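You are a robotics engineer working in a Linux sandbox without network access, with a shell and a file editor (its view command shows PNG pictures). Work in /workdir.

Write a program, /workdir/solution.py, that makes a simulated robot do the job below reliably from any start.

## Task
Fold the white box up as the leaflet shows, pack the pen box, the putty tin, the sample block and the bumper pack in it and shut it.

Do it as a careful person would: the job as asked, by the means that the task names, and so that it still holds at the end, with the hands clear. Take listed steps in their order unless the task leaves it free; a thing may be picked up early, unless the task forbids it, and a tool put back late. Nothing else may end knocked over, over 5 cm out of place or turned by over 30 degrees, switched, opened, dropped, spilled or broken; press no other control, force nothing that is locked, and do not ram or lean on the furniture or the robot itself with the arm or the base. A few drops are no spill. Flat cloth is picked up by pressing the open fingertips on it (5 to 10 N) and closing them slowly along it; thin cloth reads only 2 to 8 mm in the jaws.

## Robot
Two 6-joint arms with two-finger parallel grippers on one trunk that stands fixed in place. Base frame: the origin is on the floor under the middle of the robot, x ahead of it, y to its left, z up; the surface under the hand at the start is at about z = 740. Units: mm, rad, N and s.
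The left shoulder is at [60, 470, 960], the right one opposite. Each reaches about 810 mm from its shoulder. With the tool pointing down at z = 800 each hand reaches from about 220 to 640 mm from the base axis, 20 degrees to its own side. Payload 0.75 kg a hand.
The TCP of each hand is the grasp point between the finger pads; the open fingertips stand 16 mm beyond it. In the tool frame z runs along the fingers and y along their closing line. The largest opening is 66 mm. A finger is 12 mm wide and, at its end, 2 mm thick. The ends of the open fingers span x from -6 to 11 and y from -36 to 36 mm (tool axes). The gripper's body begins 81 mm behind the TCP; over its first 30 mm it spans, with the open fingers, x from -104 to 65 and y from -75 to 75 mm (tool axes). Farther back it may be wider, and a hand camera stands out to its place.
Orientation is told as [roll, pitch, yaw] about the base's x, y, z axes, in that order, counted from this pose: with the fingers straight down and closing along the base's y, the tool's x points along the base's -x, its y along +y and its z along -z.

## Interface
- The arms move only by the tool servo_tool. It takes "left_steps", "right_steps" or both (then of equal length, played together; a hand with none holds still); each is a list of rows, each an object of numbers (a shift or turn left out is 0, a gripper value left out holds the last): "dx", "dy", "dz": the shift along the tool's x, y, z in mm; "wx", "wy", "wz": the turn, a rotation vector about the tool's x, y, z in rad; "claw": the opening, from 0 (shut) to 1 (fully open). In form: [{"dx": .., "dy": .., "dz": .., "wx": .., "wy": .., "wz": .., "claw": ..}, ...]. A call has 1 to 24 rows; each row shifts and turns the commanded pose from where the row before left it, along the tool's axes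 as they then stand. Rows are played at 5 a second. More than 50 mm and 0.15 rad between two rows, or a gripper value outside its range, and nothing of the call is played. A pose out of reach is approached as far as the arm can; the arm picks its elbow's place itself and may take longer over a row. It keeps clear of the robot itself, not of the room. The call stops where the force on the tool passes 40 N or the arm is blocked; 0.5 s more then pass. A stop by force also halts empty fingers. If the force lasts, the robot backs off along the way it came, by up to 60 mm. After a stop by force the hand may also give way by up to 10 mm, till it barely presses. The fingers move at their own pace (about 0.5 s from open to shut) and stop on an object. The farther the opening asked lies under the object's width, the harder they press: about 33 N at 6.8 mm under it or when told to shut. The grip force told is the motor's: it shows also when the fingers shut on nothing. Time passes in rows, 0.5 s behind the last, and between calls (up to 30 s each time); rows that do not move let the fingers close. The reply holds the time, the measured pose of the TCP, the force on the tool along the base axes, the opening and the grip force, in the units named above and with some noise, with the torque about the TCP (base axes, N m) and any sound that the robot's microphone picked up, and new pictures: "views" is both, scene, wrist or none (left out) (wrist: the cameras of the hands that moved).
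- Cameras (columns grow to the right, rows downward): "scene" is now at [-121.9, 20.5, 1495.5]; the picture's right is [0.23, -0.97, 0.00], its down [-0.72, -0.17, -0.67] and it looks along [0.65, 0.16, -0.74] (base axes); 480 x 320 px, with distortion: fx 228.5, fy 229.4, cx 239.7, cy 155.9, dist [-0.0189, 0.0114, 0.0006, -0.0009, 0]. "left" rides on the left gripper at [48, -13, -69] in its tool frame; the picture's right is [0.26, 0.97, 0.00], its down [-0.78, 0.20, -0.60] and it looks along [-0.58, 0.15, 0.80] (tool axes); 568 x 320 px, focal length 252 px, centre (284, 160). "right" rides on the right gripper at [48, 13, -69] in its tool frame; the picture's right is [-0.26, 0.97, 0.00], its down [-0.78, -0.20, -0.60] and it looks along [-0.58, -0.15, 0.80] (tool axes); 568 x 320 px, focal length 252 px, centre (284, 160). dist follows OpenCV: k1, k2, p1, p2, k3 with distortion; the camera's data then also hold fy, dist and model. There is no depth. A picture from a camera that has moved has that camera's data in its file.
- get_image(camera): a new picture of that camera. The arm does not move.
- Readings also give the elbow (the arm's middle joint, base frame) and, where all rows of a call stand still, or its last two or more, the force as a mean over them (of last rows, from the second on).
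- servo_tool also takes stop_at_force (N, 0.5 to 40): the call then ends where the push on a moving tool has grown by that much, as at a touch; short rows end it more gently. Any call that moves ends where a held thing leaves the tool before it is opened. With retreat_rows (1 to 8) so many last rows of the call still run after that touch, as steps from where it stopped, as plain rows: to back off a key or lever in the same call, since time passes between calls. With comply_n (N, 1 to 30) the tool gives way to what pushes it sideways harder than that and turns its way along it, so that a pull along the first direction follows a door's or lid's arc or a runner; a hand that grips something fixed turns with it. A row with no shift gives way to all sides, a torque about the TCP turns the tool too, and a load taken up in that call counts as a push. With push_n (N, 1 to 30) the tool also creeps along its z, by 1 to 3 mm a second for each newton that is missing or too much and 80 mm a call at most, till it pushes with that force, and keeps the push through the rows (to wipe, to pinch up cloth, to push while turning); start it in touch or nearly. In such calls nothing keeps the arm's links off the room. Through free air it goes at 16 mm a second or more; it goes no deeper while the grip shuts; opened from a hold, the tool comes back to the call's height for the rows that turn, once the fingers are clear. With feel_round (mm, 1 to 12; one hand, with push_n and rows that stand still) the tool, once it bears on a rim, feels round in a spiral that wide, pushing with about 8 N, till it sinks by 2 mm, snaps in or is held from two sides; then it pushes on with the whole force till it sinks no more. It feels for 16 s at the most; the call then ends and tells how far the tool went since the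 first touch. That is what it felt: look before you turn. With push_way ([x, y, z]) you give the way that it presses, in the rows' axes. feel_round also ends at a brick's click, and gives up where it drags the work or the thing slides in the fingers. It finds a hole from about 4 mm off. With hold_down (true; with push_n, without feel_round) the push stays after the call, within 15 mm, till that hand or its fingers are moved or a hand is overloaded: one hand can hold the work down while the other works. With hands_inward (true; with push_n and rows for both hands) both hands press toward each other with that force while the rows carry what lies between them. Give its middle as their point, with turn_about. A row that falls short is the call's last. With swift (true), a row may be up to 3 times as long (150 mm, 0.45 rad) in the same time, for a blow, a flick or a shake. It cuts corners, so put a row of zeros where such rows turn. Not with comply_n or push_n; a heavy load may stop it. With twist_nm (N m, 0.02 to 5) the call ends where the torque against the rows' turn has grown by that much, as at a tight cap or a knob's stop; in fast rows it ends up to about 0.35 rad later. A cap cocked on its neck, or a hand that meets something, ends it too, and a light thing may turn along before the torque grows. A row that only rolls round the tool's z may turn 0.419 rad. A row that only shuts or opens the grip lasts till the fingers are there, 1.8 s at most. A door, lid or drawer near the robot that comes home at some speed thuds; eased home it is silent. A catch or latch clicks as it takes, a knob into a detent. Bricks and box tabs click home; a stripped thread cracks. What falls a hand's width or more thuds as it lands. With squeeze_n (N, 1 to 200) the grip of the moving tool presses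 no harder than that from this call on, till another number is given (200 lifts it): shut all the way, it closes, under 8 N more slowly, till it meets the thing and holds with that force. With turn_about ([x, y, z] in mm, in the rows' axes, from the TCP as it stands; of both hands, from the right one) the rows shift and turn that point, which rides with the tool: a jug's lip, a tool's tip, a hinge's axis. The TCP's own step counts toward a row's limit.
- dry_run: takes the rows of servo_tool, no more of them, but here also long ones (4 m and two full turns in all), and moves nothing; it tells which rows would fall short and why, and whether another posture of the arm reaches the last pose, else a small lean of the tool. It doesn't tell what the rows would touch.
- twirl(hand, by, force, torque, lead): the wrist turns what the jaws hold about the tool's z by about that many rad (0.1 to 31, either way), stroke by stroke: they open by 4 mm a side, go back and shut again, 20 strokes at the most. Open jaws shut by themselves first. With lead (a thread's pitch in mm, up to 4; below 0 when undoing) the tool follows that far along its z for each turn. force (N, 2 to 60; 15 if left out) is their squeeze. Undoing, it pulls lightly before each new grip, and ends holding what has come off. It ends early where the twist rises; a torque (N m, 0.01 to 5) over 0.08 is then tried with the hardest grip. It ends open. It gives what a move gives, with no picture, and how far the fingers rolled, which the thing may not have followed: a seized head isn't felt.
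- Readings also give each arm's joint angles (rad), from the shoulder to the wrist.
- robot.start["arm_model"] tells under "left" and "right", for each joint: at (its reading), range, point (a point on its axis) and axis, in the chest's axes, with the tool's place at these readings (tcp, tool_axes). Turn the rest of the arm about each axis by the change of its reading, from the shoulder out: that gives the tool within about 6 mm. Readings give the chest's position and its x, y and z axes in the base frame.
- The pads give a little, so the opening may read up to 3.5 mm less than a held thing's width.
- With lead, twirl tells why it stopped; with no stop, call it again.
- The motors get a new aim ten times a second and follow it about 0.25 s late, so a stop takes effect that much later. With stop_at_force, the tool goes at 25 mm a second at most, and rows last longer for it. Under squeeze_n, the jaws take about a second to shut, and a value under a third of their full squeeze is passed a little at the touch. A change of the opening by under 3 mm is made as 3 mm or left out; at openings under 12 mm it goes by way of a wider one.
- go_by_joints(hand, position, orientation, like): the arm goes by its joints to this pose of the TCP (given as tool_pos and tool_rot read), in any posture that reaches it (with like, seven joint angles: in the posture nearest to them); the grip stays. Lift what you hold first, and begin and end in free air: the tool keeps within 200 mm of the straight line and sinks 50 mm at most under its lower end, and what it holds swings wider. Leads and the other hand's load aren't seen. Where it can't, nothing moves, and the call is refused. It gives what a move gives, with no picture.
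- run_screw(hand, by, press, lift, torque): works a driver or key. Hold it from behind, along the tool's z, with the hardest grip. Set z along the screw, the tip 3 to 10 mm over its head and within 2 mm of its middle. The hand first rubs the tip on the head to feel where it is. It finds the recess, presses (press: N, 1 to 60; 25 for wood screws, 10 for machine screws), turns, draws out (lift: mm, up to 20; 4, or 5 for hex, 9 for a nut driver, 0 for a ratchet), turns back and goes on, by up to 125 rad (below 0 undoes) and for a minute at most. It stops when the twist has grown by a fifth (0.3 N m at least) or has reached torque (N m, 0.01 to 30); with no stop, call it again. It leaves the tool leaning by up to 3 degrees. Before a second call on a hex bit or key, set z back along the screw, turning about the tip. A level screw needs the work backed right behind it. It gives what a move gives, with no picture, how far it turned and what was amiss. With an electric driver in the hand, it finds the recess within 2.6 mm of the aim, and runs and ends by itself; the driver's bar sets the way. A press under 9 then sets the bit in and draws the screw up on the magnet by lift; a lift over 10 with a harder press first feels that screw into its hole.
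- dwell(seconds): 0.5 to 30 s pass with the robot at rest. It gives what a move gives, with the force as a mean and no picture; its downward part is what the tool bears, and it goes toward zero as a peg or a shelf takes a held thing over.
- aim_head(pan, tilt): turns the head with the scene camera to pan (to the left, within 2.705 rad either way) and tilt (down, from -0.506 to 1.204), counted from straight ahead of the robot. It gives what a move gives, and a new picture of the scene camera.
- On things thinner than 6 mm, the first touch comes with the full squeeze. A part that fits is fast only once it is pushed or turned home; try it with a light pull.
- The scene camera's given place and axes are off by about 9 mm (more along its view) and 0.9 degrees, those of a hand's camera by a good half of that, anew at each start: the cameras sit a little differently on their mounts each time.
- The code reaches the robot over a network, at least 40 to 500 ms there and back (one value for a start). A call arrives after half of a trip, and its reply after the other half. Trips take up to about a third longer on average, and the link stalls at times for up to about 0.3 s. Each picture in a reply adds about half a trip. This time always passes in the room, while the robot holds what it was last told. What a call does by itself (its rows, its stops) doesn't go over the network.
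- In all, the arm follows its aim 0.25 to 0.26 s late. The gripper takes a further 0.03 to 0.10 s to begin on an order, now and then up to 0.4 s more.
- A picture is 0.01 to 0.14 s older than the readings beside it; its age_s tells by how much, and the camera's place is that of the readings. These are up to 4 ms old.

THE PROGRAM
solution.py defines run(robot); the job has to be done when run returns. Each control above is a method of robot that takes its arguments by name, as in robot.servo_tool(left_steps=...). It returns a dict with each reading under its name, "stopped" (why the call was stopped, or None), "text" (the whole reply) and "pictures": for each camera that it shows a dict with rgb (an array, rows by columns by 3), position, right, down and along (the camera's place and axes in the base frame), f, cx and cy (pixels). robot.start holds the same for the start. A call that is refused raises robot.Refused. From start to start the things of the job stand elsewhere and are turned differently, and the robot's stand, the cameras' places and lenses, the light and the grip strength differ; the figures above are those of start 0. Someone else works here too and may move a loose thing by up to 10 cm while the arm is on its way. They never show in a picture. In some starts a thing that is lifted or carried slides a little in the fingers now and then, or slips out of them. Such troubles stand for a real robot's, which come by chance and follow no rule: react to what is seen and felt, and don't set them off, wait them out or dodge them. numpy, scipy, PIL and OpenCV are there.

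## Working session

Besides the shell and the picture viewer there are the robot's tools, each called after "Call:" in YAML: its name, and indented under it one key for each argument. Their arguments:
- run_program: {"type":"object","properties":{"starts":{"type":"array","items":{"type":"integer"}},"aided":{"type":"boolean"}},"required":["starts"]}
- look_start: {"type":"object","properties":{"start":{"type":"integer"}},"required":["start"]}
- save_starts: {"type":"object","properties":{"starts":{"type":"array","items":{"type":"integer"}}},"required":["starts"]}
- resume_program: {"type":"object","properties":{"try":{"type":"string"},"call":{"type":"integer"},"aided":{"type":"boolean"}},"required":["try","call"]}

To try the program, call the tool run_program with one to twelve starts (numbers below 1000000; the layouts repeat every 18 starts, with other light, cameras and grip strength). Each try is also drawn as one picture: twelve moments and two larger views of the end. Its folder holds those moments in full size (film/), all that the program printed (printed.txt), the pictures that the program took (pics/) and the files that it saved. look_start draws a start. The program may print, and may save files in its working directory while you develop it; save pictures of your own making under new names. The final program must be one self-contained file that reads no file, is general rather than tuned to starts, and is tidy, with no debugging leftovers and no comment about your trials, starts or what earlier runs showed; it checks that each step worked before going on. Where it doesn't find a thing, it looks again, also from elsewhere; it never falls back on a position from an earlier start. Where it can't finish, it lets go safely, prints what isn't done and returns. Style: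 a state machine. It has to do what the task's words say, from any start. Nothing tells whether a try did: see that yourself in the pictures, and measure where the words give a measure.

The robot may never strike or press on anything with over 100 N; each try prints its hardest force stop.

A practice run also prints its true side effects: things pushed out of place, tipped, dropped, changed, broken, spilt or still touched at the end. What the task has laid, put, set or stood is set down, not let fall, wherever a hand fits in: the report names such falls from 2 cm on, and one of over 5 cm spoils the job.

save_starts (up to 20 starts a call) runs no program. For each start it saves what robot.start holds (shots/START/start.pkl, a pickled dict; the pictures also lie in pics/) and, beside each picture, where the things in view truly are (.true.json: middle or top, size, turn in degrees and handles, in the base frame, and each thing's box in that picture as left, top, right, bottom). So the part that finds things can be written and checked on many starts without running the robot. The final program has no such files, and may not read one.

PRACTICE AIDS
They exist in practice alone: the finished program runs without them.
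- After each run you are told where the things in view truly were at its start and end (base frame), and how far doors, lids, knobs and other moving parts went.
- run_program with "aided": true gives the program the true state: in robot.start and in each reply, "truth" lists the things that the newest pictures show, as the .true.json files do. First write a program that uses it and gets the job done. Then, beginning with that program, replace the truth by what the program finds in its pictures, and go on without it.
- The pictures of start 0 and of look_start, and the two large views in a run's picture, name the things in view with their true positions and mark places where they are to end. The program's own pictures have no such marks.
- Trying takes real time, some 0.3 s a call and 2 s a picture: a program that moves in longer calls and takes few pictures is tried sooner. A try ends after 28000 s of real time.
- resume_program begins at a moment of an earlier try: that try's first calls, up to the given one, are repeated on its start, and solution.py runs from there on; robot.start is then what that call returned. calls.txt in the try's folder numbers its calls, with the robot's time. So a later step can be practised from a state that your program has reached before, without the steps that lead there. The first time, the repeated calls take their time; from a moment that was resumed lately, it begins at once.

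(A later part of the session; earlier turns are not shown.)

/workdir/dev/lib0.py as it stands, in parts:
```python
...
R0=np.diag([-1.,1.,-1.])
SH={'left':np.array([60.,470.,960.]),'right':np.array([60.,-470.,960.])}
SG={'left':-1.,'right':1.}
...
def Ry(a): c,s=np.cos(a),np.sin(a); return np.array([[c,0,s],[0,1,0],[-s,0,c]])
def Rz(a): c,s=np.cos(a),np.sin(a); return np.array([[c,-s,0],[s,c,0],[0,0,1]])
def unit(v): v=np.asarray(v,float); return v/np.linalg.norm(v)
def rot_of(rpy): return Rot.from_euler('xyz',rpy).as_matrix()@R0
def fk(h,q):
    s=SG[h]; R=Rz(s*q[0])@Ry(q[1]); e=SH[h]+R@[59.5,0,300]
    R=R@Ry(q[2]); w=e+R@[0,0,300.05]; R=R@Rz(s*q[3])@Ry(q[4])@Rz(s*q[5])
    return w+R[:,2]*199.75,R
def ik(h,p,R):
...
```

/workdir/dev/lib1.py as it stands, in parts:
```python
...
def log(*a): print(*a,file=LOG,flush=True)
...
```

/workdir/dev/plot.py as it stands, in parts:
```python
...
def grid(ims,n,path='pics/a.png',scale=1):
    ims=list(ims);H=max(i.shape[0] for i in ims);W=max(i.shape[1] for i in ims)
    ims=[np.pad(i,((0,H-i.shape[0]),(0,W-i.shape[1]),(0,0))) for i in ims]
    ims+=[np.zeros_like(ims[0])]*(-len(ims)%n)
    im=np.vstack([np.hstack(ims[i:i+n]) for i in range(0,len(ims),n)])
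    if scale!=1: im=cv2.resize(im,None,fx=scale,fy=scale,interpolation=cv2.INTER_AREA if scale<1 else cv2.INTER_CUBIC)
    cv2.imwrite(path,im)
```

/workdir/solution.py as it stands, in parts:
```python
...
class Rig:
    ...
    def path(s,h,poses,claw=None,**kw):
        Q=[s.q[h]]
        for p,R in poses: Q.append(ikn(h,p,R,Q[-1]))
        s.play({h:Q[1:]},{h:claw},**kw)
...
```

```bash
cd /workdir; ls -la --time-style=full-iso runs/009_start*/out.pkl
cat > dev/t3.py <<'EOF'
import sys,glob; sys.path.insert(0,'dev')
from lib0 import *
from plot import *
def grav(h,q):
    # heights of unit link vectors, differentiated
    def Z(q):
        s=SG[h];A=Ry(q[1]);B=A@Ry(q[2]);C=B@Rz(s*q[3])@Ry(q[4])@Rz(s*q[5])
        return np.array([(A@unit([59.5,0,300]))[2],B[2,2],C[2,2],C[2,0]])
    return -np.array([(Z(q+1e-5*e)-Z(q))/1e-5 for e in np.eye(6)])
if __name__=='__main__':
  for st in [7,8,4]:
    out,D,sc=pickle.load(open(f'runs/009_start{st}/out.pkl','rb'))
    for h in['left','right']:
        d=[x for x in D if x[0]==h]
        E=np.array([np.delete(x[4][h+'_joint angles'],2)-x[1] for x in d])*1000
        G=np.array([grav(h,x[1]) for x in d]);L=np.array([x[2] for x in d])
        s=''
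        for j,cols in enumerate([[],[0,1,2],[1,2],[2,3],[2,3],[3]]):
            A=np.c_[L[:,j],G[:,j][:,cols]]
            c=np.linalg.lstsq(A,E[:,j],rcond=None)[0]
            s+=f' | {c.round(1)} r{(E[:,j]-A@c).std():.1f}'
        print(st,h[0],s)
EOF
python3 dev/t3.py
```

```text
-rw-r--r-- 1 agent agent 40141517 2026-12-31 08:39:27.165823236 +0000 runs/009_start4/out.pkl
-rw-r--r-- 1 agent agent 40140773 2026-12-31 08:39:15.785822756 +0000 runs/009_start7/out.pkl
-rw-r--r-- 1 agent agent 40142065 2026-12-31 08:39:07.029822387 +0000 runs/009_start8/out.pkl
7 l  | [0.7] r3.2 | [ 0.1 13.5  6.6  1.7] r4.5 | [-0.9 15.6  0.7] r5.3 | [ 0.6  9.8 -3. ] r3.3 | [ 1.3 10.8 -2.1] r3.8 | [1.9 3.3] r4.7
7 r  | [1.5] r2.8 | [-3.4 30.7  2.5 -0.6] r4.7 | [ 3.5 -0.   3.8] r8.5 | [ 0.4 15.2 -2. ] r4.2 | [ 1.6 17.3 -2.4] r5.8 | [1.9 1.9] r5.0
8 l  | [-0.] r2.9 | [-0.6 21.7  5.2  0.5] r4.0 | [1.6 8.7 6.1] r6.4 | [-0.5  8.6 -5. ] r5.1 | [ 0.  4. -2.] r5.2 | [0.8 8.3] r7.2
8 r  | [-1.2] r3.2 | [-2.5 22.3  4.2  2.7] r4.1 | [-2.6 11.8  1.8] r5.6 | [-0.8  8.9 -2.2] r4.2 | [ 0.5  3.9 -1.8] r4.1 | [0.3 5.4] r5.8
4 l  | [-0.6] r2.1 | [-2.4 24.3  1.8  3.8] r3.7 | [-0.9 12.7 -2.1] r4.8 | [ 0.2 12.  -2.7] r3.0 | [0.1 6.9 0.6] r4.1 | [ 0.4 -2.2] r4.4
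4 r  | [0.8] r2.9 | [-2.2 17.8 12.3 -3. ] r5.1 | [-0.1  1.  12.5] r8.9 | [-0.9 11.6 -4.4] r5.9 | [ 1.2  9.6 -5.3] r6.3 | [2.4 6.9] r7.3
```

```bash
cd /workdir; cat > dev/fit1.py <<'EOF'
import sys; sys.path.insert(0,'dev')
from lib0 import *
from plot import *
import cv2
from scipy.optimize import least_squares
from scipy import ndimage as ndi
expm=lambda w:Rot.from_rotvec(w).as_matrix()
half=np.array([(0,-197.6),(33,-197.6),(35,-200.3),(67,-200.3),(69,-197.6),(87.3,-197.6),(89.3,-152),(95.3,-151.5),(129,-151.5),(139,-132),(139,-93),(141,-93),(141,93),(139,93),(138.5,128.3),(127.7,148.3),(93.5,148.3),(87,151),(97,154.5),(107,163),(117,177),(126.5,196.7),(126.5,305.7),(87.3,321),(87,328),(82,328),(72,369),(0,369)],float)
skip={1,3,6,10,12,16,23,24}
slot=np.array([(32.5,-90.5),(32.5,-86),(69,-86),(69,-90.5)])
segs=[(half[i],half[i+1],i) for i in range(len(half)-1) if i not in skip]+[(slot[i],slot[(i+1)%4],100+i) for i in range(4)]
P=[];N=[];ID=[];FR=[]
for a,b,i in segs:
    L=np.linalg.norm(b-a);n=max(1,int(L/4));d=(b-a)/L
    for k in range(n):
        for s in(1,-1):
            p=a+(b-a)*(k+.5)/n;P.append([s*p[0],p[1],0]);N.append([s*d[1],-d[0],0]);ID.append(i);FR.append((k+.5)/n)
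P=np.array(P);N=np.array(N);ID=np.array(ID);FR=np.array(FR);T=np.cross([0,0,1],N)
def proj(p,R,W):
    q=(W-p)@R
    return q[:,:2]/np.maximum(q[:,2:],1)*251.8+[283.5,159.5],q[:,2]
class V:
    def __init__(s,h,r,c,Rb):
        s.h=h;s.r=r;pic=r['pictures'][h];s.im=pic['rgb']
        s.B=cv2.GaussianBlur(s.im[...,2].astype(np.float32),(0,0),0.8)
        s.dark=cv2.dilate(cv2.morphologyEx((s.im.max(2)<0.36*np.percentile(s.im.max(2),95)).astype(np.uint8),cv2.MORPH_OPEN,np.ones((7,7))),np.ones((11,11)))>0
        s.tp=np.array(r[h+'_tool_pos']);s.tR=rot_of(r[h+'_tool_rot'])
        s.p0=pic['position'];s.R0=np.c_[pic['right'],pic['down'],pic['along']]
        s.W=P@Rb.T+c;s.N=N@Rb.T;s.T=T@Rb.T
    def cam(s,x):
        dR=expm(s.tR@x[3:]/200); return s.tp+s.tR@x[:3]+dR@(s.p0-s.tp),dR@s.R0
    def match(s,x,reach):
        p,R=s.cam(x);u,z=proj(p,R,s.W);t=proj(p,R,s.W+s.T)[0]-u;n=t[:,::-1]*[1,-1];n/=np.linalg.norm(n,axis=1)[:,None]+1e-9
        g=((proj(p,R,s.W+s.N)[0]-u)*n).sum(1);n*=np.sign(g)[:,None]
        o=np.arange(-reach-2,reach+3);G=(u[:,None]+n[:,None]*o[:,None]).astype(np.float32)
        pr=cv2.remap(s.B,G[...,0],G[...,1],cv2.INTER_LINEAR,borderMode=cv2.BORDER_REPLICATE)
        d=pr[:,:-2]-pr[:,2:]
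        bad=cv2.remap(s.dark.astype(np.uint8),G[...,0],G[...,1],cv2.INTER_NEAREST,borderValue=1)[:,1:-1]>0
        k=np.argmax((d*~bad)[:,1:-1],1)+1;i=np.arange(len(k));a,b,c=d[i,k-1],d[i,k],d[i,k+1]
        off=o[k+1]+np.clip(.5*(a-c)/(a-2*b+c-1e-6),-1,1)
        ok=(z>20)&(b>18)&(b>=a)&(b>=c)&~bad[i,k]&~bad[:,reach+1]&((ID<100)|(abs(g)>1))
        s.ok=ok;s.n=n[ok];s.m=(u+n*off[:,None])[ok];s.g=abs(g[ok])
    def res(s,x): return ((proj(*s.cam(x),s.W[s.ok])[0]-s.m)*s.n).sum(1)
def truebox(out):
    # refine pose from all rounded truths
    d={}
    for h,r in out:
        for t in r['truth']: d[t['name']]=t
    piv={'left side':(-91.5,0),'right side':(91.5,0),'front wall':(0,-96.5),'wall top':(0,-145.6),'inner wall':(0,-152.3),'back wall':(0,96.5),'lid':(0,145.8),'lid flap':(0,328.4),'left lid wing':(-87.5,237.2),'right lid wing':(87.5,237.2)}
    A=np.array([v for k,v in piv.items() if 'white box '+k in d]);Bq=np.array([d['white box '+k]['pivot'][:2] for k in piv if 'white box '+k in d])
    b=d['white box'];x=least_squares(lambda x:(A@Rz(x[2])[:2,:2].T+x[:2]-Bq).ravel(),[*b['centre'][:2],np.radians(b['yaw'])]).x
    return np.array([x[0],x[1],742.2]),Rz(x[2])
if __name__=='__main__':
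  RES={};allv=[]
  for st in [7,8,4]:
    out,D,sc=pickle.load(open(f'runs/009_start{st}/out.pkl','rb'));c,Rb=truebox(out)
    for h in['left','right']:
        vs=[V(h,r,c,Rb) for hh,r in out if hh==h];x=np.zeros(6)
        for reach in[30,20,12,8]:
            for v in vs: v.match(x,reach)
            x=least_squares(lambda x:np.concatenate([v.res(x) for v in vs]),x,loss='cauchy',f_scale=reach/4).x
        X=[]
        for v in vs:
            y=x.copy()
            for reach in[10,5,3]:
                v.match(y,reach); s=least_squares(lambda y:np.r_[v.res(y),(y-x)*.1],y,loss='cauchy',f_scale=reach/6);y=s.x
            v.x=y;v.J=s.jac;v.cov=np.linalg.inv(s.jac.T@s.jac+1e-6*np.eye(6));X.append(y);allv.append(v)
            RES.setdefault((st,h),[]).append((np.delete(v.r[h+'_joint angles'],2),v.tp,v.tR,v.p0,v.R0,y,v.cov,v.r[h+'_opening']))
        X=np.array(X);print(st,h,x,X.std(0),np.median([np.median(abs(v.res(v.x))) for v in vs]),np.median([np.sqrt(np.diag(v.cov)) for v in vs],0))
  pickle.dump(RES,open('dev/fit1.pkl','wb'))
  ids=np.concatenate([ID[v.ok] for v in allv]);e=np.concatenate([-v.res(v.x)/v.g for v in allv]);fr=np.concatenate([FR[v.ok] for v in allv]);g=np.concatenate([v.g for v in allv])
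  for a,b,i in segs:
    m=(ids==i)&(g>.8);print(i,a,b,[np.median(e[m&(fr>=lo)&(fr<lo+.34)]).round(2) for lo in(0,.33,.66) if (m&(fr>=lo)&(fr<lo+.34)).any()])
EOF
python3 dev/fit1.py | sed 's/np.float64//g'
```

```text
7 left [ -7.96  -6.63   4.67  -5.64  -3.29 -19.84] [7.48 3.43 8.22 4.47 5.59 4.66] 0.1206241824778246 [1.27 1.67 0.73 1.29 1.23 0.79]
7 right [ 2.22 -5.14 -6.73 -0.76  4.15  6.95] [2.83 3.29 2.18 2.64 3.28 1.14] 0.10720306951157724 [0.74 1.   0.69 0.89 0.84 0.5 ]
8 left [ 7.66  0.59 -1.18  2.03 -6.18 -8.87] [3.68 2.91 2.38 3.33 3.55 3.08] 0.12718816645377387 [1.02 1.62 0.91 0.96 1.08 0.85]
8 right [ -7.96  -1.25  -0.2    5.53  -6.78 -17.69] [4.88 5.25 4.64 5.32 6.87 5.03] 0.10511702045192828 [1.81 3.5  1.97 3.25 1.64 1.41]
4 left [-16.38   3.18   0.41  -2.68   9.22  -3.82] [4.84 4.6  3.27 3.32 5.52 2.9 ] 0.09016773087526893 [2.57 3.53 1.52 2.82 2.18 1.82]
4 right [ 13.81   0.97 -10.9   -5.53   3.75   5.56] [3.4  4.43 3.83 4.11 3.68 1.63] 0.13978426473387873 [0.95 1.11 0.85 0.97 0.89 0.63]
0 [   0.  -197.6] [  33.  -197.6] [(-0.01), (-0.02), (-0.03)]
2 [  35.  -200.3] [  67.  -200.3] [(0.16), (0.19), (0.16)]
4 [  69.  -197.6] [  87.3 -197.6] [(-0.06), (-0.02), (-0.07)]
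5 [  87.3 -197.6] [  89.3 -152. ] [(-0.38), (-0.16), (0.03)]
7 [  95.3 -151.5] [ 129.  -151.5] [(-0.05), (-0.06), (-0.08)]
8 [ 129.  -151.5] [ 139. -132.] [(0.06), (0.01), (-0.08)]
9 [ 139. -132.] [139. -93.] [(0.08), (0.1), (0.04)]
11 [141. -93.] [141.  93.] [(-0.02), (-0.01), (-0.07)]
13 [139.  93.] [138.5 128.3] [(-0.15), (-0.01), (0.03)]
14 [138.5 128.3] [127.7 148.3] [(0.0), (0.11), (0.2)]
15 [127.7 148.3] [ 93.5 148.3] [(0.12), (0.11), (0.13)]
17 [ 87. 151.] [ 97.  154.5] [(0.28), (0.51)]
18 [ 97.  154.5] [107. 163.] [(0.12), (0.46), (-0.04)]
19 [107. 163.] [117. 177.] [(-0.03), (0.12), (-0.14)]
20 [117. 177.] [126.5 196.7] [(0.08), (0.25), (0.32)]
21 [126.5 196.7] [126.5 305.7] [(0.12), (0.04), (0.01)]
22 [126.5 305.7] [ 87.3 321. ] [(-0.05), (0.05), (0.12)]
25 [ 82. 328.] [ 72. 369.] [(0.03), (-0.24), (-0.79)]
26 [ 72. 369.] [  0. 369.] [(-0.06), (-0.02), (-0.0)]
100 [ 32.5 -90.5] [ 32.5 -86. ] [(-0.01)]
101 [ 32.5 -86. ] [ 69. -86.] [(0.04), (0.02), (0.03)]
102 [ 69. -86.] [ 69.  -90.5] [(-0.02)]
103 [ 69.  -90.5] [ 32.5 -90.5] [(0.02), (0.02), (0.03)]
```

```bash
cd /workdir; cat > dev/fit2.py <<'EOF'
import sys; sys.path.insert(0,'dev')
from lib0 import *
from t3 import grav
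from scipy.optimize import least_squares
expm=lambda w:Rot.from_rotvec(w).as_matrix()
rv=lambda R:Rot.from_matrix(R).as_rotvec()
RES=pickle.load(open('dev/fit1.pkl','rb'))
np.set_printoptions(precision=1)
LEAD={}
for st in [7,8,4]:
    out,D,sc=pickle.load(open(f'runs/009_start{st}/out.pkl','rb'))
    for h in['left','right']: LEAD[st,h]=[x[2] for x in D if x[0]==h]
groups={'off':6,'cam':6,'base':3,'sag':4,'lash':6,'gain':6,'brot':2}
def run(use,show=False):
  tot=[]
  for (st,h),L in RES.items():
    Gs=[grav(h,l[0]) for l in L];Ws=[np.linalg.cholesky(np.linalg.inv(l[6]*.3+np.eye(6)*.2)).T for l in L]
    def f(x,raw=False):
        d={k:np.zeros(n) for k,n in groups.items()};i=0
        for k in use: d[k]=x[i:i+groups[k]];i+=groups[k]
        E=[]
        for (q,tp,tR,p0,R0_,y,cov,op),G,W,ld in zip(L,Gs,Ws,LEAD[st,h]):
            g=G@[1,.5,.2,-.05]; dq=d['off']+np.r_[0,d['sag'],0]*g*[1,1,1.5,5,5,1]+d['lash']*ld+d['gain']*q
            pa,Ra=fk(h,q);pb,Rb=fk(h,q+dq/1000)
            B=expm(np.r_[d['brot'],0]/1000);pb=B@(pb-SH[h])+SH[h];Rb=B@Rb
            m=np.r_[Ra.T@(pb-pa+d['base']),200*rv(Ra.T@Rb)]+d['cam']
            E.append(y-m if raw else W@(y-m))
        return np.array(E) if raw else np.r_[np.concatenate(E),x*pri]
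    pri=np.concatenate([[.3,.3,.3,.8,.8,.8] if k=='cam' else [.02]*groups[k] for k in use])
    s=least_squares(f,np.zeros(len(pri)),loss='soft_l1');s=least_squares(f,s.x,loss='cauchy')
    E=f(s.x,True);good=np.array([np.trace(l[6])<6 for l in L])
    tot.append(np.median(abs(s.fun[:-len(pri)])).round(2))
    if show:
        i=0;o=''
        for k in use: o+=f' {k}{s.x[i:i+groups[k]]}';i+=groups[k]
        print(st,h[0],o,good.sum(),np.median(abs(E[good]),0))
  print(use,np.array(tot)*100)
if __name__=='__main__':
  run(['off','cam']);run(['off','cam','base']);run(['off','cam','sag'],1);run(['off','cam','lash']);run(['off','cam','gain']);run(['off','cam','sag','base']);run(['off','cam','sag','lash'],1);run(['off','cam','sag','base','gain','brot'])
EOF
python3 dev/fit2.py
```

```text
['off', 'cam'] [133.  95. 121. 149. 124. 113.]
['off', 'cam', 'base'] [124.  86.  97. 123. 116.  91.]
7 l  off[ -7.8 -12.2  11.3  26.7 -11.6  65.1] cam[-4.1 -0.5  5.5 -1.1 -1.2 -0. ] sag[ 5.9 -7.2  6.4  8. ] 12 [1.3 1.5 0.7 1.4 0.5 0.5]
7 r  off[-2.   7.6 -9.  -6.5 19.7 48.1] cam[ 2.6 -0.8 -4.1  0.4  0.1  0.1] sag[-1.2  0.7 -2.2  2.9] 23 [0.6 0.9 0.8 0.5 0.7 0.2]
8 l  off[-10.    6.2 -10.4  30.1   1.   27.3] cam[ 5.2  0.2 -3.8 -0.6 -1.2 -0. ] sag[-3.9 11.2 -3.9 -1. ] 14 [1.  1.6 1.4 1.  1.6 0.6]
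8 r  off[ 21.2   7.1 -17.9 -57.3  -2.6 -46. ] cam[-3.  -0.  -8.2 -0.7 -2.  -0.2] sag[ 3.4 15.6 -4.2 -3.6] 4 [1.2 0.6 0.6 0.4 1.5 0.3]
4 l  off[  9.3   5.5 -14.3 -30.7   8.9  42.1] cam[-8.9  1.3 -1.9 -1.2  0.7 -0.1] sag[-2.3 13.7 -1.2  2.7] 4 [1.1 1.7 1.1 1.6 0.8 0.6]
4 r  off[ -7.   21.3 -30.5   6.1  31.   17.7] cam[11.9  1.  -9.2 -2.2  1.2  0.1] sag[-9.2 15.8  2.2  1.2] 20 [1.1 0.6 0.8 0.7 0.6 0.3]
['off', 'cam', 'sag'] [114.  97. 107. 133. 114. 107.]
['off', 'cam', 'lash'] [111.  85. 110. 124. 103. 104.]
['off', 'cam', 'gain'] [119.  94. 104. 124. 106.  92.]
['off', 'cam', 'sag', 'base'] [112.  78. 100. 121. 115.  83.]
7 l  off[ -7.7 -12.6   9.7  26.6 -13.8  65.2] cam[-4.  -0.6  5.7 -0.8 -1.3 -0. ] sag[ 5.  -2.3  7.1  7. ] lash[ 0.3  0.2 -0.7  0.7 -0.2 -0.6] 12 [1.1 1.3 0.7 1.2 0.4 0.4]
7 r  off[-2.1 14.  -9.3 -6.4 19.5 48.2] cam[ 2.5 -1.  -4.   0.4  0.   0. ] sag[-6.4  1.8 -1.4  3.4] lash[-0.   0.3 -1.2  0.5 -1.7  0.5] 23 [0.5 0.8 0.6 0.7 0.6 0.1]
8 l  off[-11.    5.8 -11.   28.9   2.2  26.5] cam[ 4.8 -0.1 -3.6 -0.5 -1.4  0. ] sag[-4.4 13.2 -2.7 -3.9] lash[ 0.2 -0.4 -0.3 -1.7 -1.4 -1.3] 14 [1.1 1.5 1.4 1.  1.8 0.8]
8 r  off[ 21.8   5.8 -12.9 -61.   -5.1 -44.7] cam[-2.6  0.5 -8.2 -0.5 -1.8 -0.1] sag[ 4.  11.7 -7.  -7.6] lash[-1.1 -0.9 -1.2 -2.5 -0.3 -0. ] 4 [1.2 0.5 0.3 0.4 1.1 0.4]
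4 l  off[  9.    7.5  -6.5 -29.9   9.6  41.6] cam[-8.9  1.  -2.2 -1.2  0.8 -0.1] sag[-3.   1.3 -0.5  3.6] lash[-0.  -0.6 -1.8  0.6 -0.1  0.6] 4 [1.4 2.5 1.  1.7 1.  0.8]
4 r  off[ -7.   20.  -29.3   6.1  31.5  17.8] cam[12.   0.9 -9.5 -2.4  1.2  0.1] sag[-7.4 13.   2.6  0.8] lash[-0.3  0.1  0.3 -0.2 -0.7  0.4] 20 [1.  0.7 0.8 0.5 0.5 0.3]
['off', 'cam', 'sag', 'lash'] [115.  88. 101. 113. 100.  97.]
['off', 'cam', 'sag', 'base', 'gain', 'brot'] [101.  74.  87. 110.  96.  86.]
```

```bash
cd /workdir; cat > dev/fit3.py <<'EOF'
import sys; sys.path.insert(0,'dev')
from fit1 import *
from t3 import grav
rv=lambda R:Rot.from_matrix(R).as_rotvec()
RES=pickle.load(open('dev/fit1.pkl','rb'))
np.set_printoptions(precision=1)
groups={'off':6,'cam':6,'base':3,'sag':4,'int':4,'gain':6,'brot':2}
for st in [7,8,4]:
    out,D,sc=pickle.load(open(f'runs/009_start{st}/out.pkl','rb'));c,Rb=truebox(out)
    for h in['left','right']:
        vs=[V(h,r,c,Rb) for hh,r in out if hh==h];L=RES[st,h]
        A=np.array([np.r_[(v.p0-v.tp)@v.tR,1000*rv(v.tR.T@v.R0@(vs[0].tR.T@vs[0].R0).T),fk(h,l[0])[0]-v.tp,1000*rv(fk(h,l[0])[1]@v.tR.T)] for v,l in zip(vs,L)])
        print(st,h,A.mean(0),A.std(0))
        for v,l in zip(vs,L): v.match(l[5],3);v.q=l[0];v.g_=grav(h,v.q)@[1,.5,.2,-.05];v.Wk=v.W[v.ok]
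        M=Rot.from_matrix([v.tR.T@v.R0 for v in vs]).mean().as_matrix();m=A.mean(0)[:3]
        for use,src in [(['off','cam','base'],'q'),(['off','cam','base'],'tool'),(['off','cam','base'],'cam'),(['off','cam','base','sag'],'cam'),(['off','cam','base','sag','int'],'cam')]:
            for v,l in zip(vs,L):
                v.q=l[0] if src=='q' else ik(h,v.tp,v.tR) if src=='tool' else ik(h,v.p0-v.R0@M.T@m,Rot.from_matrix(v.R0@M.T).as_matrix())
            def f(x):
                d={k:np.zeros(n) for k,n in groups.items()};i=0
                for k in use: d[k]=x[i:i+groups[k]];i+=groups[k]
                E=[];C=expm(d['cam'][3:]/200)@M
                for v in vs:
                    p,R=fk(h,v.q+(d['off']+np.r_[0,d['sag'],0]*v.g_*[1,1,1.5,5,5,1])/1000)
                    q=(v.Wk-p-d['base']-R@(m+d['cam'][:3]))@(R@C);u=q[:,:2]/q[:,2:]
                    u=u*(1+d['int'][1]/1000*(u*u).sum(1))[:,None]*(251.8+d['int'][0])+[283.5,159.5]+d['int'][2:]
                    E.append(((u-v.m)*v.n).sum(1))
                return np.r_[np.concatenate(E),x*.03]
            x=least_squares(f,np.zeros(sum(groups[k] for k in use)),loss='soft_l1',max_nfev=12).x;s=least_squares(f,x,loss='cauchy',f_scale=.7,max_nfev=12)
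            i=0;o=''
            for k in use: o+=f' {k}{s.x[i:i+groups[k]]}';i+=groups[k]
            print('  ',src,np.percentile(abs(s.fun),[50,90]).round(2).tolist(),o if len(use)>3 else '')
EOF
time python3 dev/fit3.py
```

```text
7 left [ 47.4 -12.7 -69.3  -1.5   0.9  -0.5   0.    0.    0.    0.3   0.   -0.9] [0.5 0.5 0.3 1.6 1.1 0.9 0.2 0.3 0.3 1.2 1.3 1. ]
   q [0.7, 1.98] 
   tool [0.63, 1.9] 
   cam [0.62, 1.87] 
   cam [0.56, 1.79]  off[ -7.8 -13.1  -2.4  27.9  -7.5   2.2] cam[ -4.4  -4.2   3.7  -1.2  -0.5 -12. ] base[-2.3  1.6 -5.3] sag[ 6.8  1.1 -4.8 -2.3]
   cam [0.53, 1.63]  off[ -8.4 -11.   -5.6  28.   -6.9   2.2] cam[ -5.3  -4.4   3.9  -1.4  -2.1 -11.7] base[-3.   1.7 -5.1] sag[ 5.8  3.  -6.1 -3.6] int[-0.8  0.5 -1.2  2.8]
7 right [ 47.9  13.2 -68.6   0.6  -1.4   1.2  -0.   -0.   -0.   -0.3   0.1   0.5] [1.1 0.9 0.4 1.2 1.7 0.6 0.4 0.3 0.4 0.9 0.9 1.3]
   q [0.4, 1.28] 
   tool [0.35, 1.12] 
   cam [0.3, 1.06] 
   cam [0.3, 1.02]  off[ 1.1  2.8  0.7 -4.4 20.1  1.8] cam[ 2.9  1.9 -4.7  0.5 -0.5  9.9] base[4.1 1.2 1.1] sag[-0.3 -1.2  3.4  3. ]
   cam [0.31, 0.91]  off[ 1.4  0.1  0.7 -4.2 21.3  1.7] cam[ 3.5  2.3 -6.1  0.3 -0.5  9.7] base[ 4.5  1.1 -0.2] sag[ 0.5 -0.9  2.3  1.8] int[1.4 1.1 0.5 0. ]
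8 left [ 48.2 -12.9 -69.2  -0.2   0.2  -0.   -0.1   0.1  -0.    0.4   0.1  -0.8] [0.4 0.5 0.2 0.6 0.8 0.5 0.3 0.2 0.3 1.2 1.1 0.9]
   q [0.5, 1.75] 
   tool [0.49, 1.55] 
   cam [0.49, 1.5] 
   cam [0.45, 1.52]  off[-7.2 -6.7 -4.7 28.8  1.   1.1] cam[ 4.7 -1.6 -2.4 -0.6 -1.3 -5.7] base[ 0.6  1.2 -2.5] sag[-0.7  9.9 -1.3  0.6]
   cam [0.4, 1.53]  off[-7.8 -6.3 -3.9 28.8  1.1  1.1] cam[ 5.4 -2.1 -2.7 -0.2 -1.8 -5.2] base[ 0.4  1.3 -2.2] sag[-0.6  8.2 -0.7  1.1] int[ 1.4 -2.5 -1.2  0.1]
8 right [ 48.1  13.2 -68.4   0.2  -0.7  -1.   -0.1   0.1  -0.1   0.1  -0.1   0.8] [1.  0.9 0.6 1.  0.9 0.6 0.4 0.3 0.3 1.2 1.3 1.1]
   q [0.53, 2.21] 
   tool [0.48, 2.1] 
   cam [0.45, 2.16] 
   cam [0.43, 1.96]  off[ 18.3  13.5  -6.8 -59.8  -6.2  -1.8] cam[-1.8 -2.7 -5.8 -0.8 -1.7 -9.5] base[-0.2  2.8  3.7] sag[-1.7  8.3  2.4  3.7]
   cam [0.35, 1.97]  off[ 18.3   2.9   2.3 -60.   -5.4  -1.8] cam[-0.9 -2.  -8.4 -0.9 -1.8 -9.5] base[-0.   3.2  2. ] sag[ 3.6 -0.6  0.6  4.9] int[1.6 7.6 0.7 0.4]
4 left [ 49.  -13.  -68.2  -0.2  -1.2  -0.5   0.   -0.1   0.   -0.3  -0.3  -0.9] [0.4 0.4 0.3 1.3 1.2 0.7 0.3 0.2 0.4 1.1 1.1 1. ]
   q [0.55, 1.61] 
   tool [0.51, 1.52] 
   cam [0.52, 1.44] 
   cam [0.5, 1.48]  off[ 10.7   9.5  -8.9 -28.   10.9   1.5] cam[-7.8 -0.7 -2.5 -0.7 -0.5 -7.9] base[ 2.3 -0.  -0.2] sag[-4.9  8.3  1.3  0.7]
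   cam [0.45, 1.5]  off[ 10.2   0.9  -4.7 -28.3  11.3   1.6] cam[-7.  -0.8 -4.4 -0.7 -0.6 -7.7] base[ 2.4 -0.7 -1.9] sag[-1.6  7.1 -0.4  1. ] int[ 2.1 -1.5  0.1  0.3]
4 right [ 46.2  12.5 -66.7  -0.8   0.5   1.3  -0.   -0.   -0.   -0.4  -0.2   0.8] [1.  1.  0.5 1.1 1.3 0.8 0.3 0.2 0.3 1.1 1.1 1.1]
   q [0.42, 1.36] 
   tool [0.37, 1.15] 
   cam [0.33, 1.15] 
   cam [0.32, 1.15]  off[-3.4 -3.  -8.3  7.  33.1  0.8] cam[ 11.9   1.4 -10.4  -2.    1.1   4.2] base[ 3.5  1.4 -3.1] sag[ 1.1  1.8  1.8 -0.4]
   cam [0.34, 1.09]  off[ -3.4  -3.4 -10.    6.9  34.1   0.7] cam[ 12.6   1.7 -11.8  -2.2   0.8   4.1] base[ 3.4  1.4 -3.9] sag[ 1.2  3.2  0.7 -1.8] int[1.3 1.4 0.6 0.3]
real	0m41.310s
user	1m15.753s
sys	0m0.472s
```

```bash
cd /workdir; cat > dev/t4.py <<'EOF'
import sys; sys.path.insert(0,'dev')
from lib0 import *
from plot import *
out,D,sc=pickle.load(open(f'runs/009_start7/out.pkl','rb'))
ims=[]
for op in[66,43.5,22,0]:
    L=[r for h,r in out if h=='left' and abs(r['left_opening']-op)<4]
    print([r['left_opening'] for r in L][:5])
    m=np.mean([r['pictures']['left']['rgb'] for r in L],0)
    im=cv2.resize((255*(m/255)**.6).astype(np.uint8)[...,::-1],None,fx=1.5,fy=1.5,interpolation=cv2.INTER_CUBIC);ims.append(im)
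grid(ims,2)
A=[]
for st in range(18):
    s=pickle.load(open(f'shots/{st}/start.pkl','rb'))
    for h in['left','right']:
        p=s['pictures'][h];R=rot_of(s[h+'_tool_rot']);t=np.array(s[h+'_tool_pos']);m=np.array([1,SG[h],1])
        A.append(np.r_[(p['position']-t)@R*m,p['right']@R*m*SG[h],p['down']@R*m,p['along']@R*m])
print(np.mean(A,0).round(4).tolist())
EOF
python3 dev/t4.py
```

```text
[66.0, 66.0, 66.0, 66.0, 66.0]
[44.0, 44.0, 44.0, 44.0, 44.0]
[22.0, 22.0, 22.0, 22.0, 22.0]
[0.0, 0.0, 0.0, 0.0, 0.0]
[47.9053, 12.7899, -68.971, -0.2559, 0.9667, 0.0001, -0.7759, -0.2052, -0.5966, -0.5767, -0.1527, 0.8025]
```

View /workdir/pics/a.png

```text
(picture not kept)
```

```bash
cd /workdir; cat > dev/fit4.py <<'EOF'
import sys; sys.path.insert(0,'dev')
from lib0 import *
from plot import *
import cv2
from scipy.optimize import least_squares
expm=lambda w:Rot.from_rotvec(w).as_matrix()
M=Rot.from_matrix(np.array([[-0.2559,0.9667,0.0],[-0.7759,-0.2052,-0.5966],[-0.5767,-0.1527,0.8025]]).T).as_matrix();m0=np.array([47.9,12.8,-69.])
views=[];keys={}
def add(key,h,im,op):
    if h=='left': im=im[:,::-1]
    views.append((keys.setdefault((key,h),len(keys)),cv2.GaussianBlur(np.log(im.astype(np.float32).max(2)+15),(0,0),.7),op,im))
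for st in range(18):
    s=pickle.load(open(f'shots/{st}/start.pkl','rb'))
    for h in['left','right']: add(st,h,s['pictures'][h]['rgb'],66)
for st in[7,8,4]:
    out,D,sc=pickle.load(open(f'runs/009_start{st}/out.pkl','rb'))
    for h in['left','right']:
        for op in[66,44,22,0]:
            add(st,h,np.mean([r['pictures'][h]['rgb'] for hh,r in out if hh==h and abs(r[h+'_opening']-op)<1],0),op)
g=np.array([7,15,-3,15,1,22,14,-14,0,0.])
def edges(g,op):
    A=[g[0],0,g[1]];B=[g[2],0,g[3]];A2=[g[0],g[4],g[1]];C=[g[5],g[6],-25];D=[g[7],g[9],-25]
    P=[];T=[];S=[]
    for s in(1,-1):
        for k,(a,b,n,hi) in enumerate([(C,A2,16,.97),(A,B,6,.85),(B,D,16,.97)]):
            if k and not(op>40 or(op>15 and s<0)): continue
            a=(np.array(a)+[0,op/2+g[8],0])*[1,s,1];b=(np.array(b)+[0,op/2+g[8],0])*[1,s,1]
            for t in np.linspace(1-hi,hi,n): P.append(a+(b-a)*t);T.append(unit(b-a));S.append(s)
    return np.array(P),np.array(T),np.array(S)
def proj(x,W):
    q=(W-m0-x[:3])@(expm(x[3:]/200)@M);return q[:,:2]/q[:,2:]*251.8+[283.5,159.5]
def match(v,x,g,reach):
    P,T,S=edges(g,v[2]);u=proj(x,P);t=proj(x,P+T)-u;n=t[:,::-1]*[1,-1]*-S[:,None];n/=np.linalg.norm(n,axis=1)[:,None]
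    o=np.arange(-reach-2,reach+3);G=(u[:,None]+n[:,None]*o[:,None]).astype(np.float32)
    pr=cv2.remap(v[1] if reach>3 else np.exp(v[1])/60,G[...,0],G[...,1],cv2.INTER_LINEAR,borderMode=cv2.BORDER_REPLICATE);d=pr[:,2:]-pr[:,:-2]
    k=np.argmax(d[:,1:-1],1)+1;i=np.arange(len(k));a,b,c=d[i,k-1],d[i,k],d[i,k+1]
    off=o[k+1]+np.clip(.5*(a-c)/(a-2*b+c-1e-6),-1,1)
    ok=(b>.2)&(u[:,0]>2)&(u[:,0]<565)&(u[:,1]<317)
    return ok,n[ok],(u+n*off[:,None])[ok]
X=np.zeros((len(keys),6));pri=np.array([.25,.25,.25,.8,.8,.8])
for reach in[35,25,15,10,6,3,3]:
    ms=[match(v,X[v[0]],g,reach) for v in views]
    def f(z):
        g=z[:10];X=z[10:].reshape(-1,6);E={op:edges(g,op)[0] for op in[66,44,22,0]}
        return np.r_[np.concatenate([((proj(X[v[0]],E[v[2]][m[0]])-m[2])*m[1]).sum(1) for v,m in zip(views,ms)]),(X*pri).ravel()*reach/10]
    s=least_squares(f,np.r_[g,X.ravel()],loss='soft_l1',f_scale=reach/6,max_nfev=6);g=s.x[:10];X=s.x[10:].reshape(-1,6)
    print(reach,g,np.percentile(abs(s.fun),[50,90]))
print(X.mean(0),X.std(0))
for st in[7,8,4]:
    for h in['left','right']: print(st,h,X[keys[st,h]])
EOF
time python3 dev/fit4.py
```

```text
35 [  6.51  19.68  -3.08  15.54   2.5   17.84  17.02 -15.64   1.1    2.72] [1.36 5.55]
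25 [  7.76  18.03  -1.83  15.74   0.95  17.1   18.01 -15.29   0.35   3.42] [0.53 2.82]
15 [  8.72  15.75  -1.25  15.8    0.74  17.2   18.14 -15.23  -0.01   3.66] [0.2  0.91]
10 [  8.72  15.86  -1.31  15.89   0.63  17.15  18.14 -15.26   0.02   3.66] [0.14 0.58]
6 [  8.72  16.23  -1.32  16.25   0.62  17.24  18.26 -15.4    0.03   3.7 ] [0.1  0.47]
3 [  8.82  16.34  -1.31  16.34   0.8   17.33  18.52 -15.64  -0.09   3.84] [0.1  0.38]
3 [  8.85  15.9   -1.31  15.9    0.77  17.25  18.33 -15.5   -0.11   3.81] [0.08 0.36]
[ 0.07 -1.03 -0.09  0.48 -0.05  0.84] [4.48 2.36 5.25 1.19 1.05 1.14]
7 left [-2.57  1.26  4.59  0.91 -1.29  0.06]
7 right [ 3.23 -0.05 -4.81  0.42 -0.41  2.62]
8 left [ 4.78  0.4  -3.13  0.7  -0.92  0.14]
8 right [-2.6  -1.46 -6.42 -0.8  -1.23 -0.72]
4 left [-6.4  -0.82 -1.6   0.81 -0.7   1.75]
4 right [10.55 -0.46 -8.23 -2.14  1.34  0.42]
real	0m36.356s
user	0m41.219s
sys	0m0.883s
```

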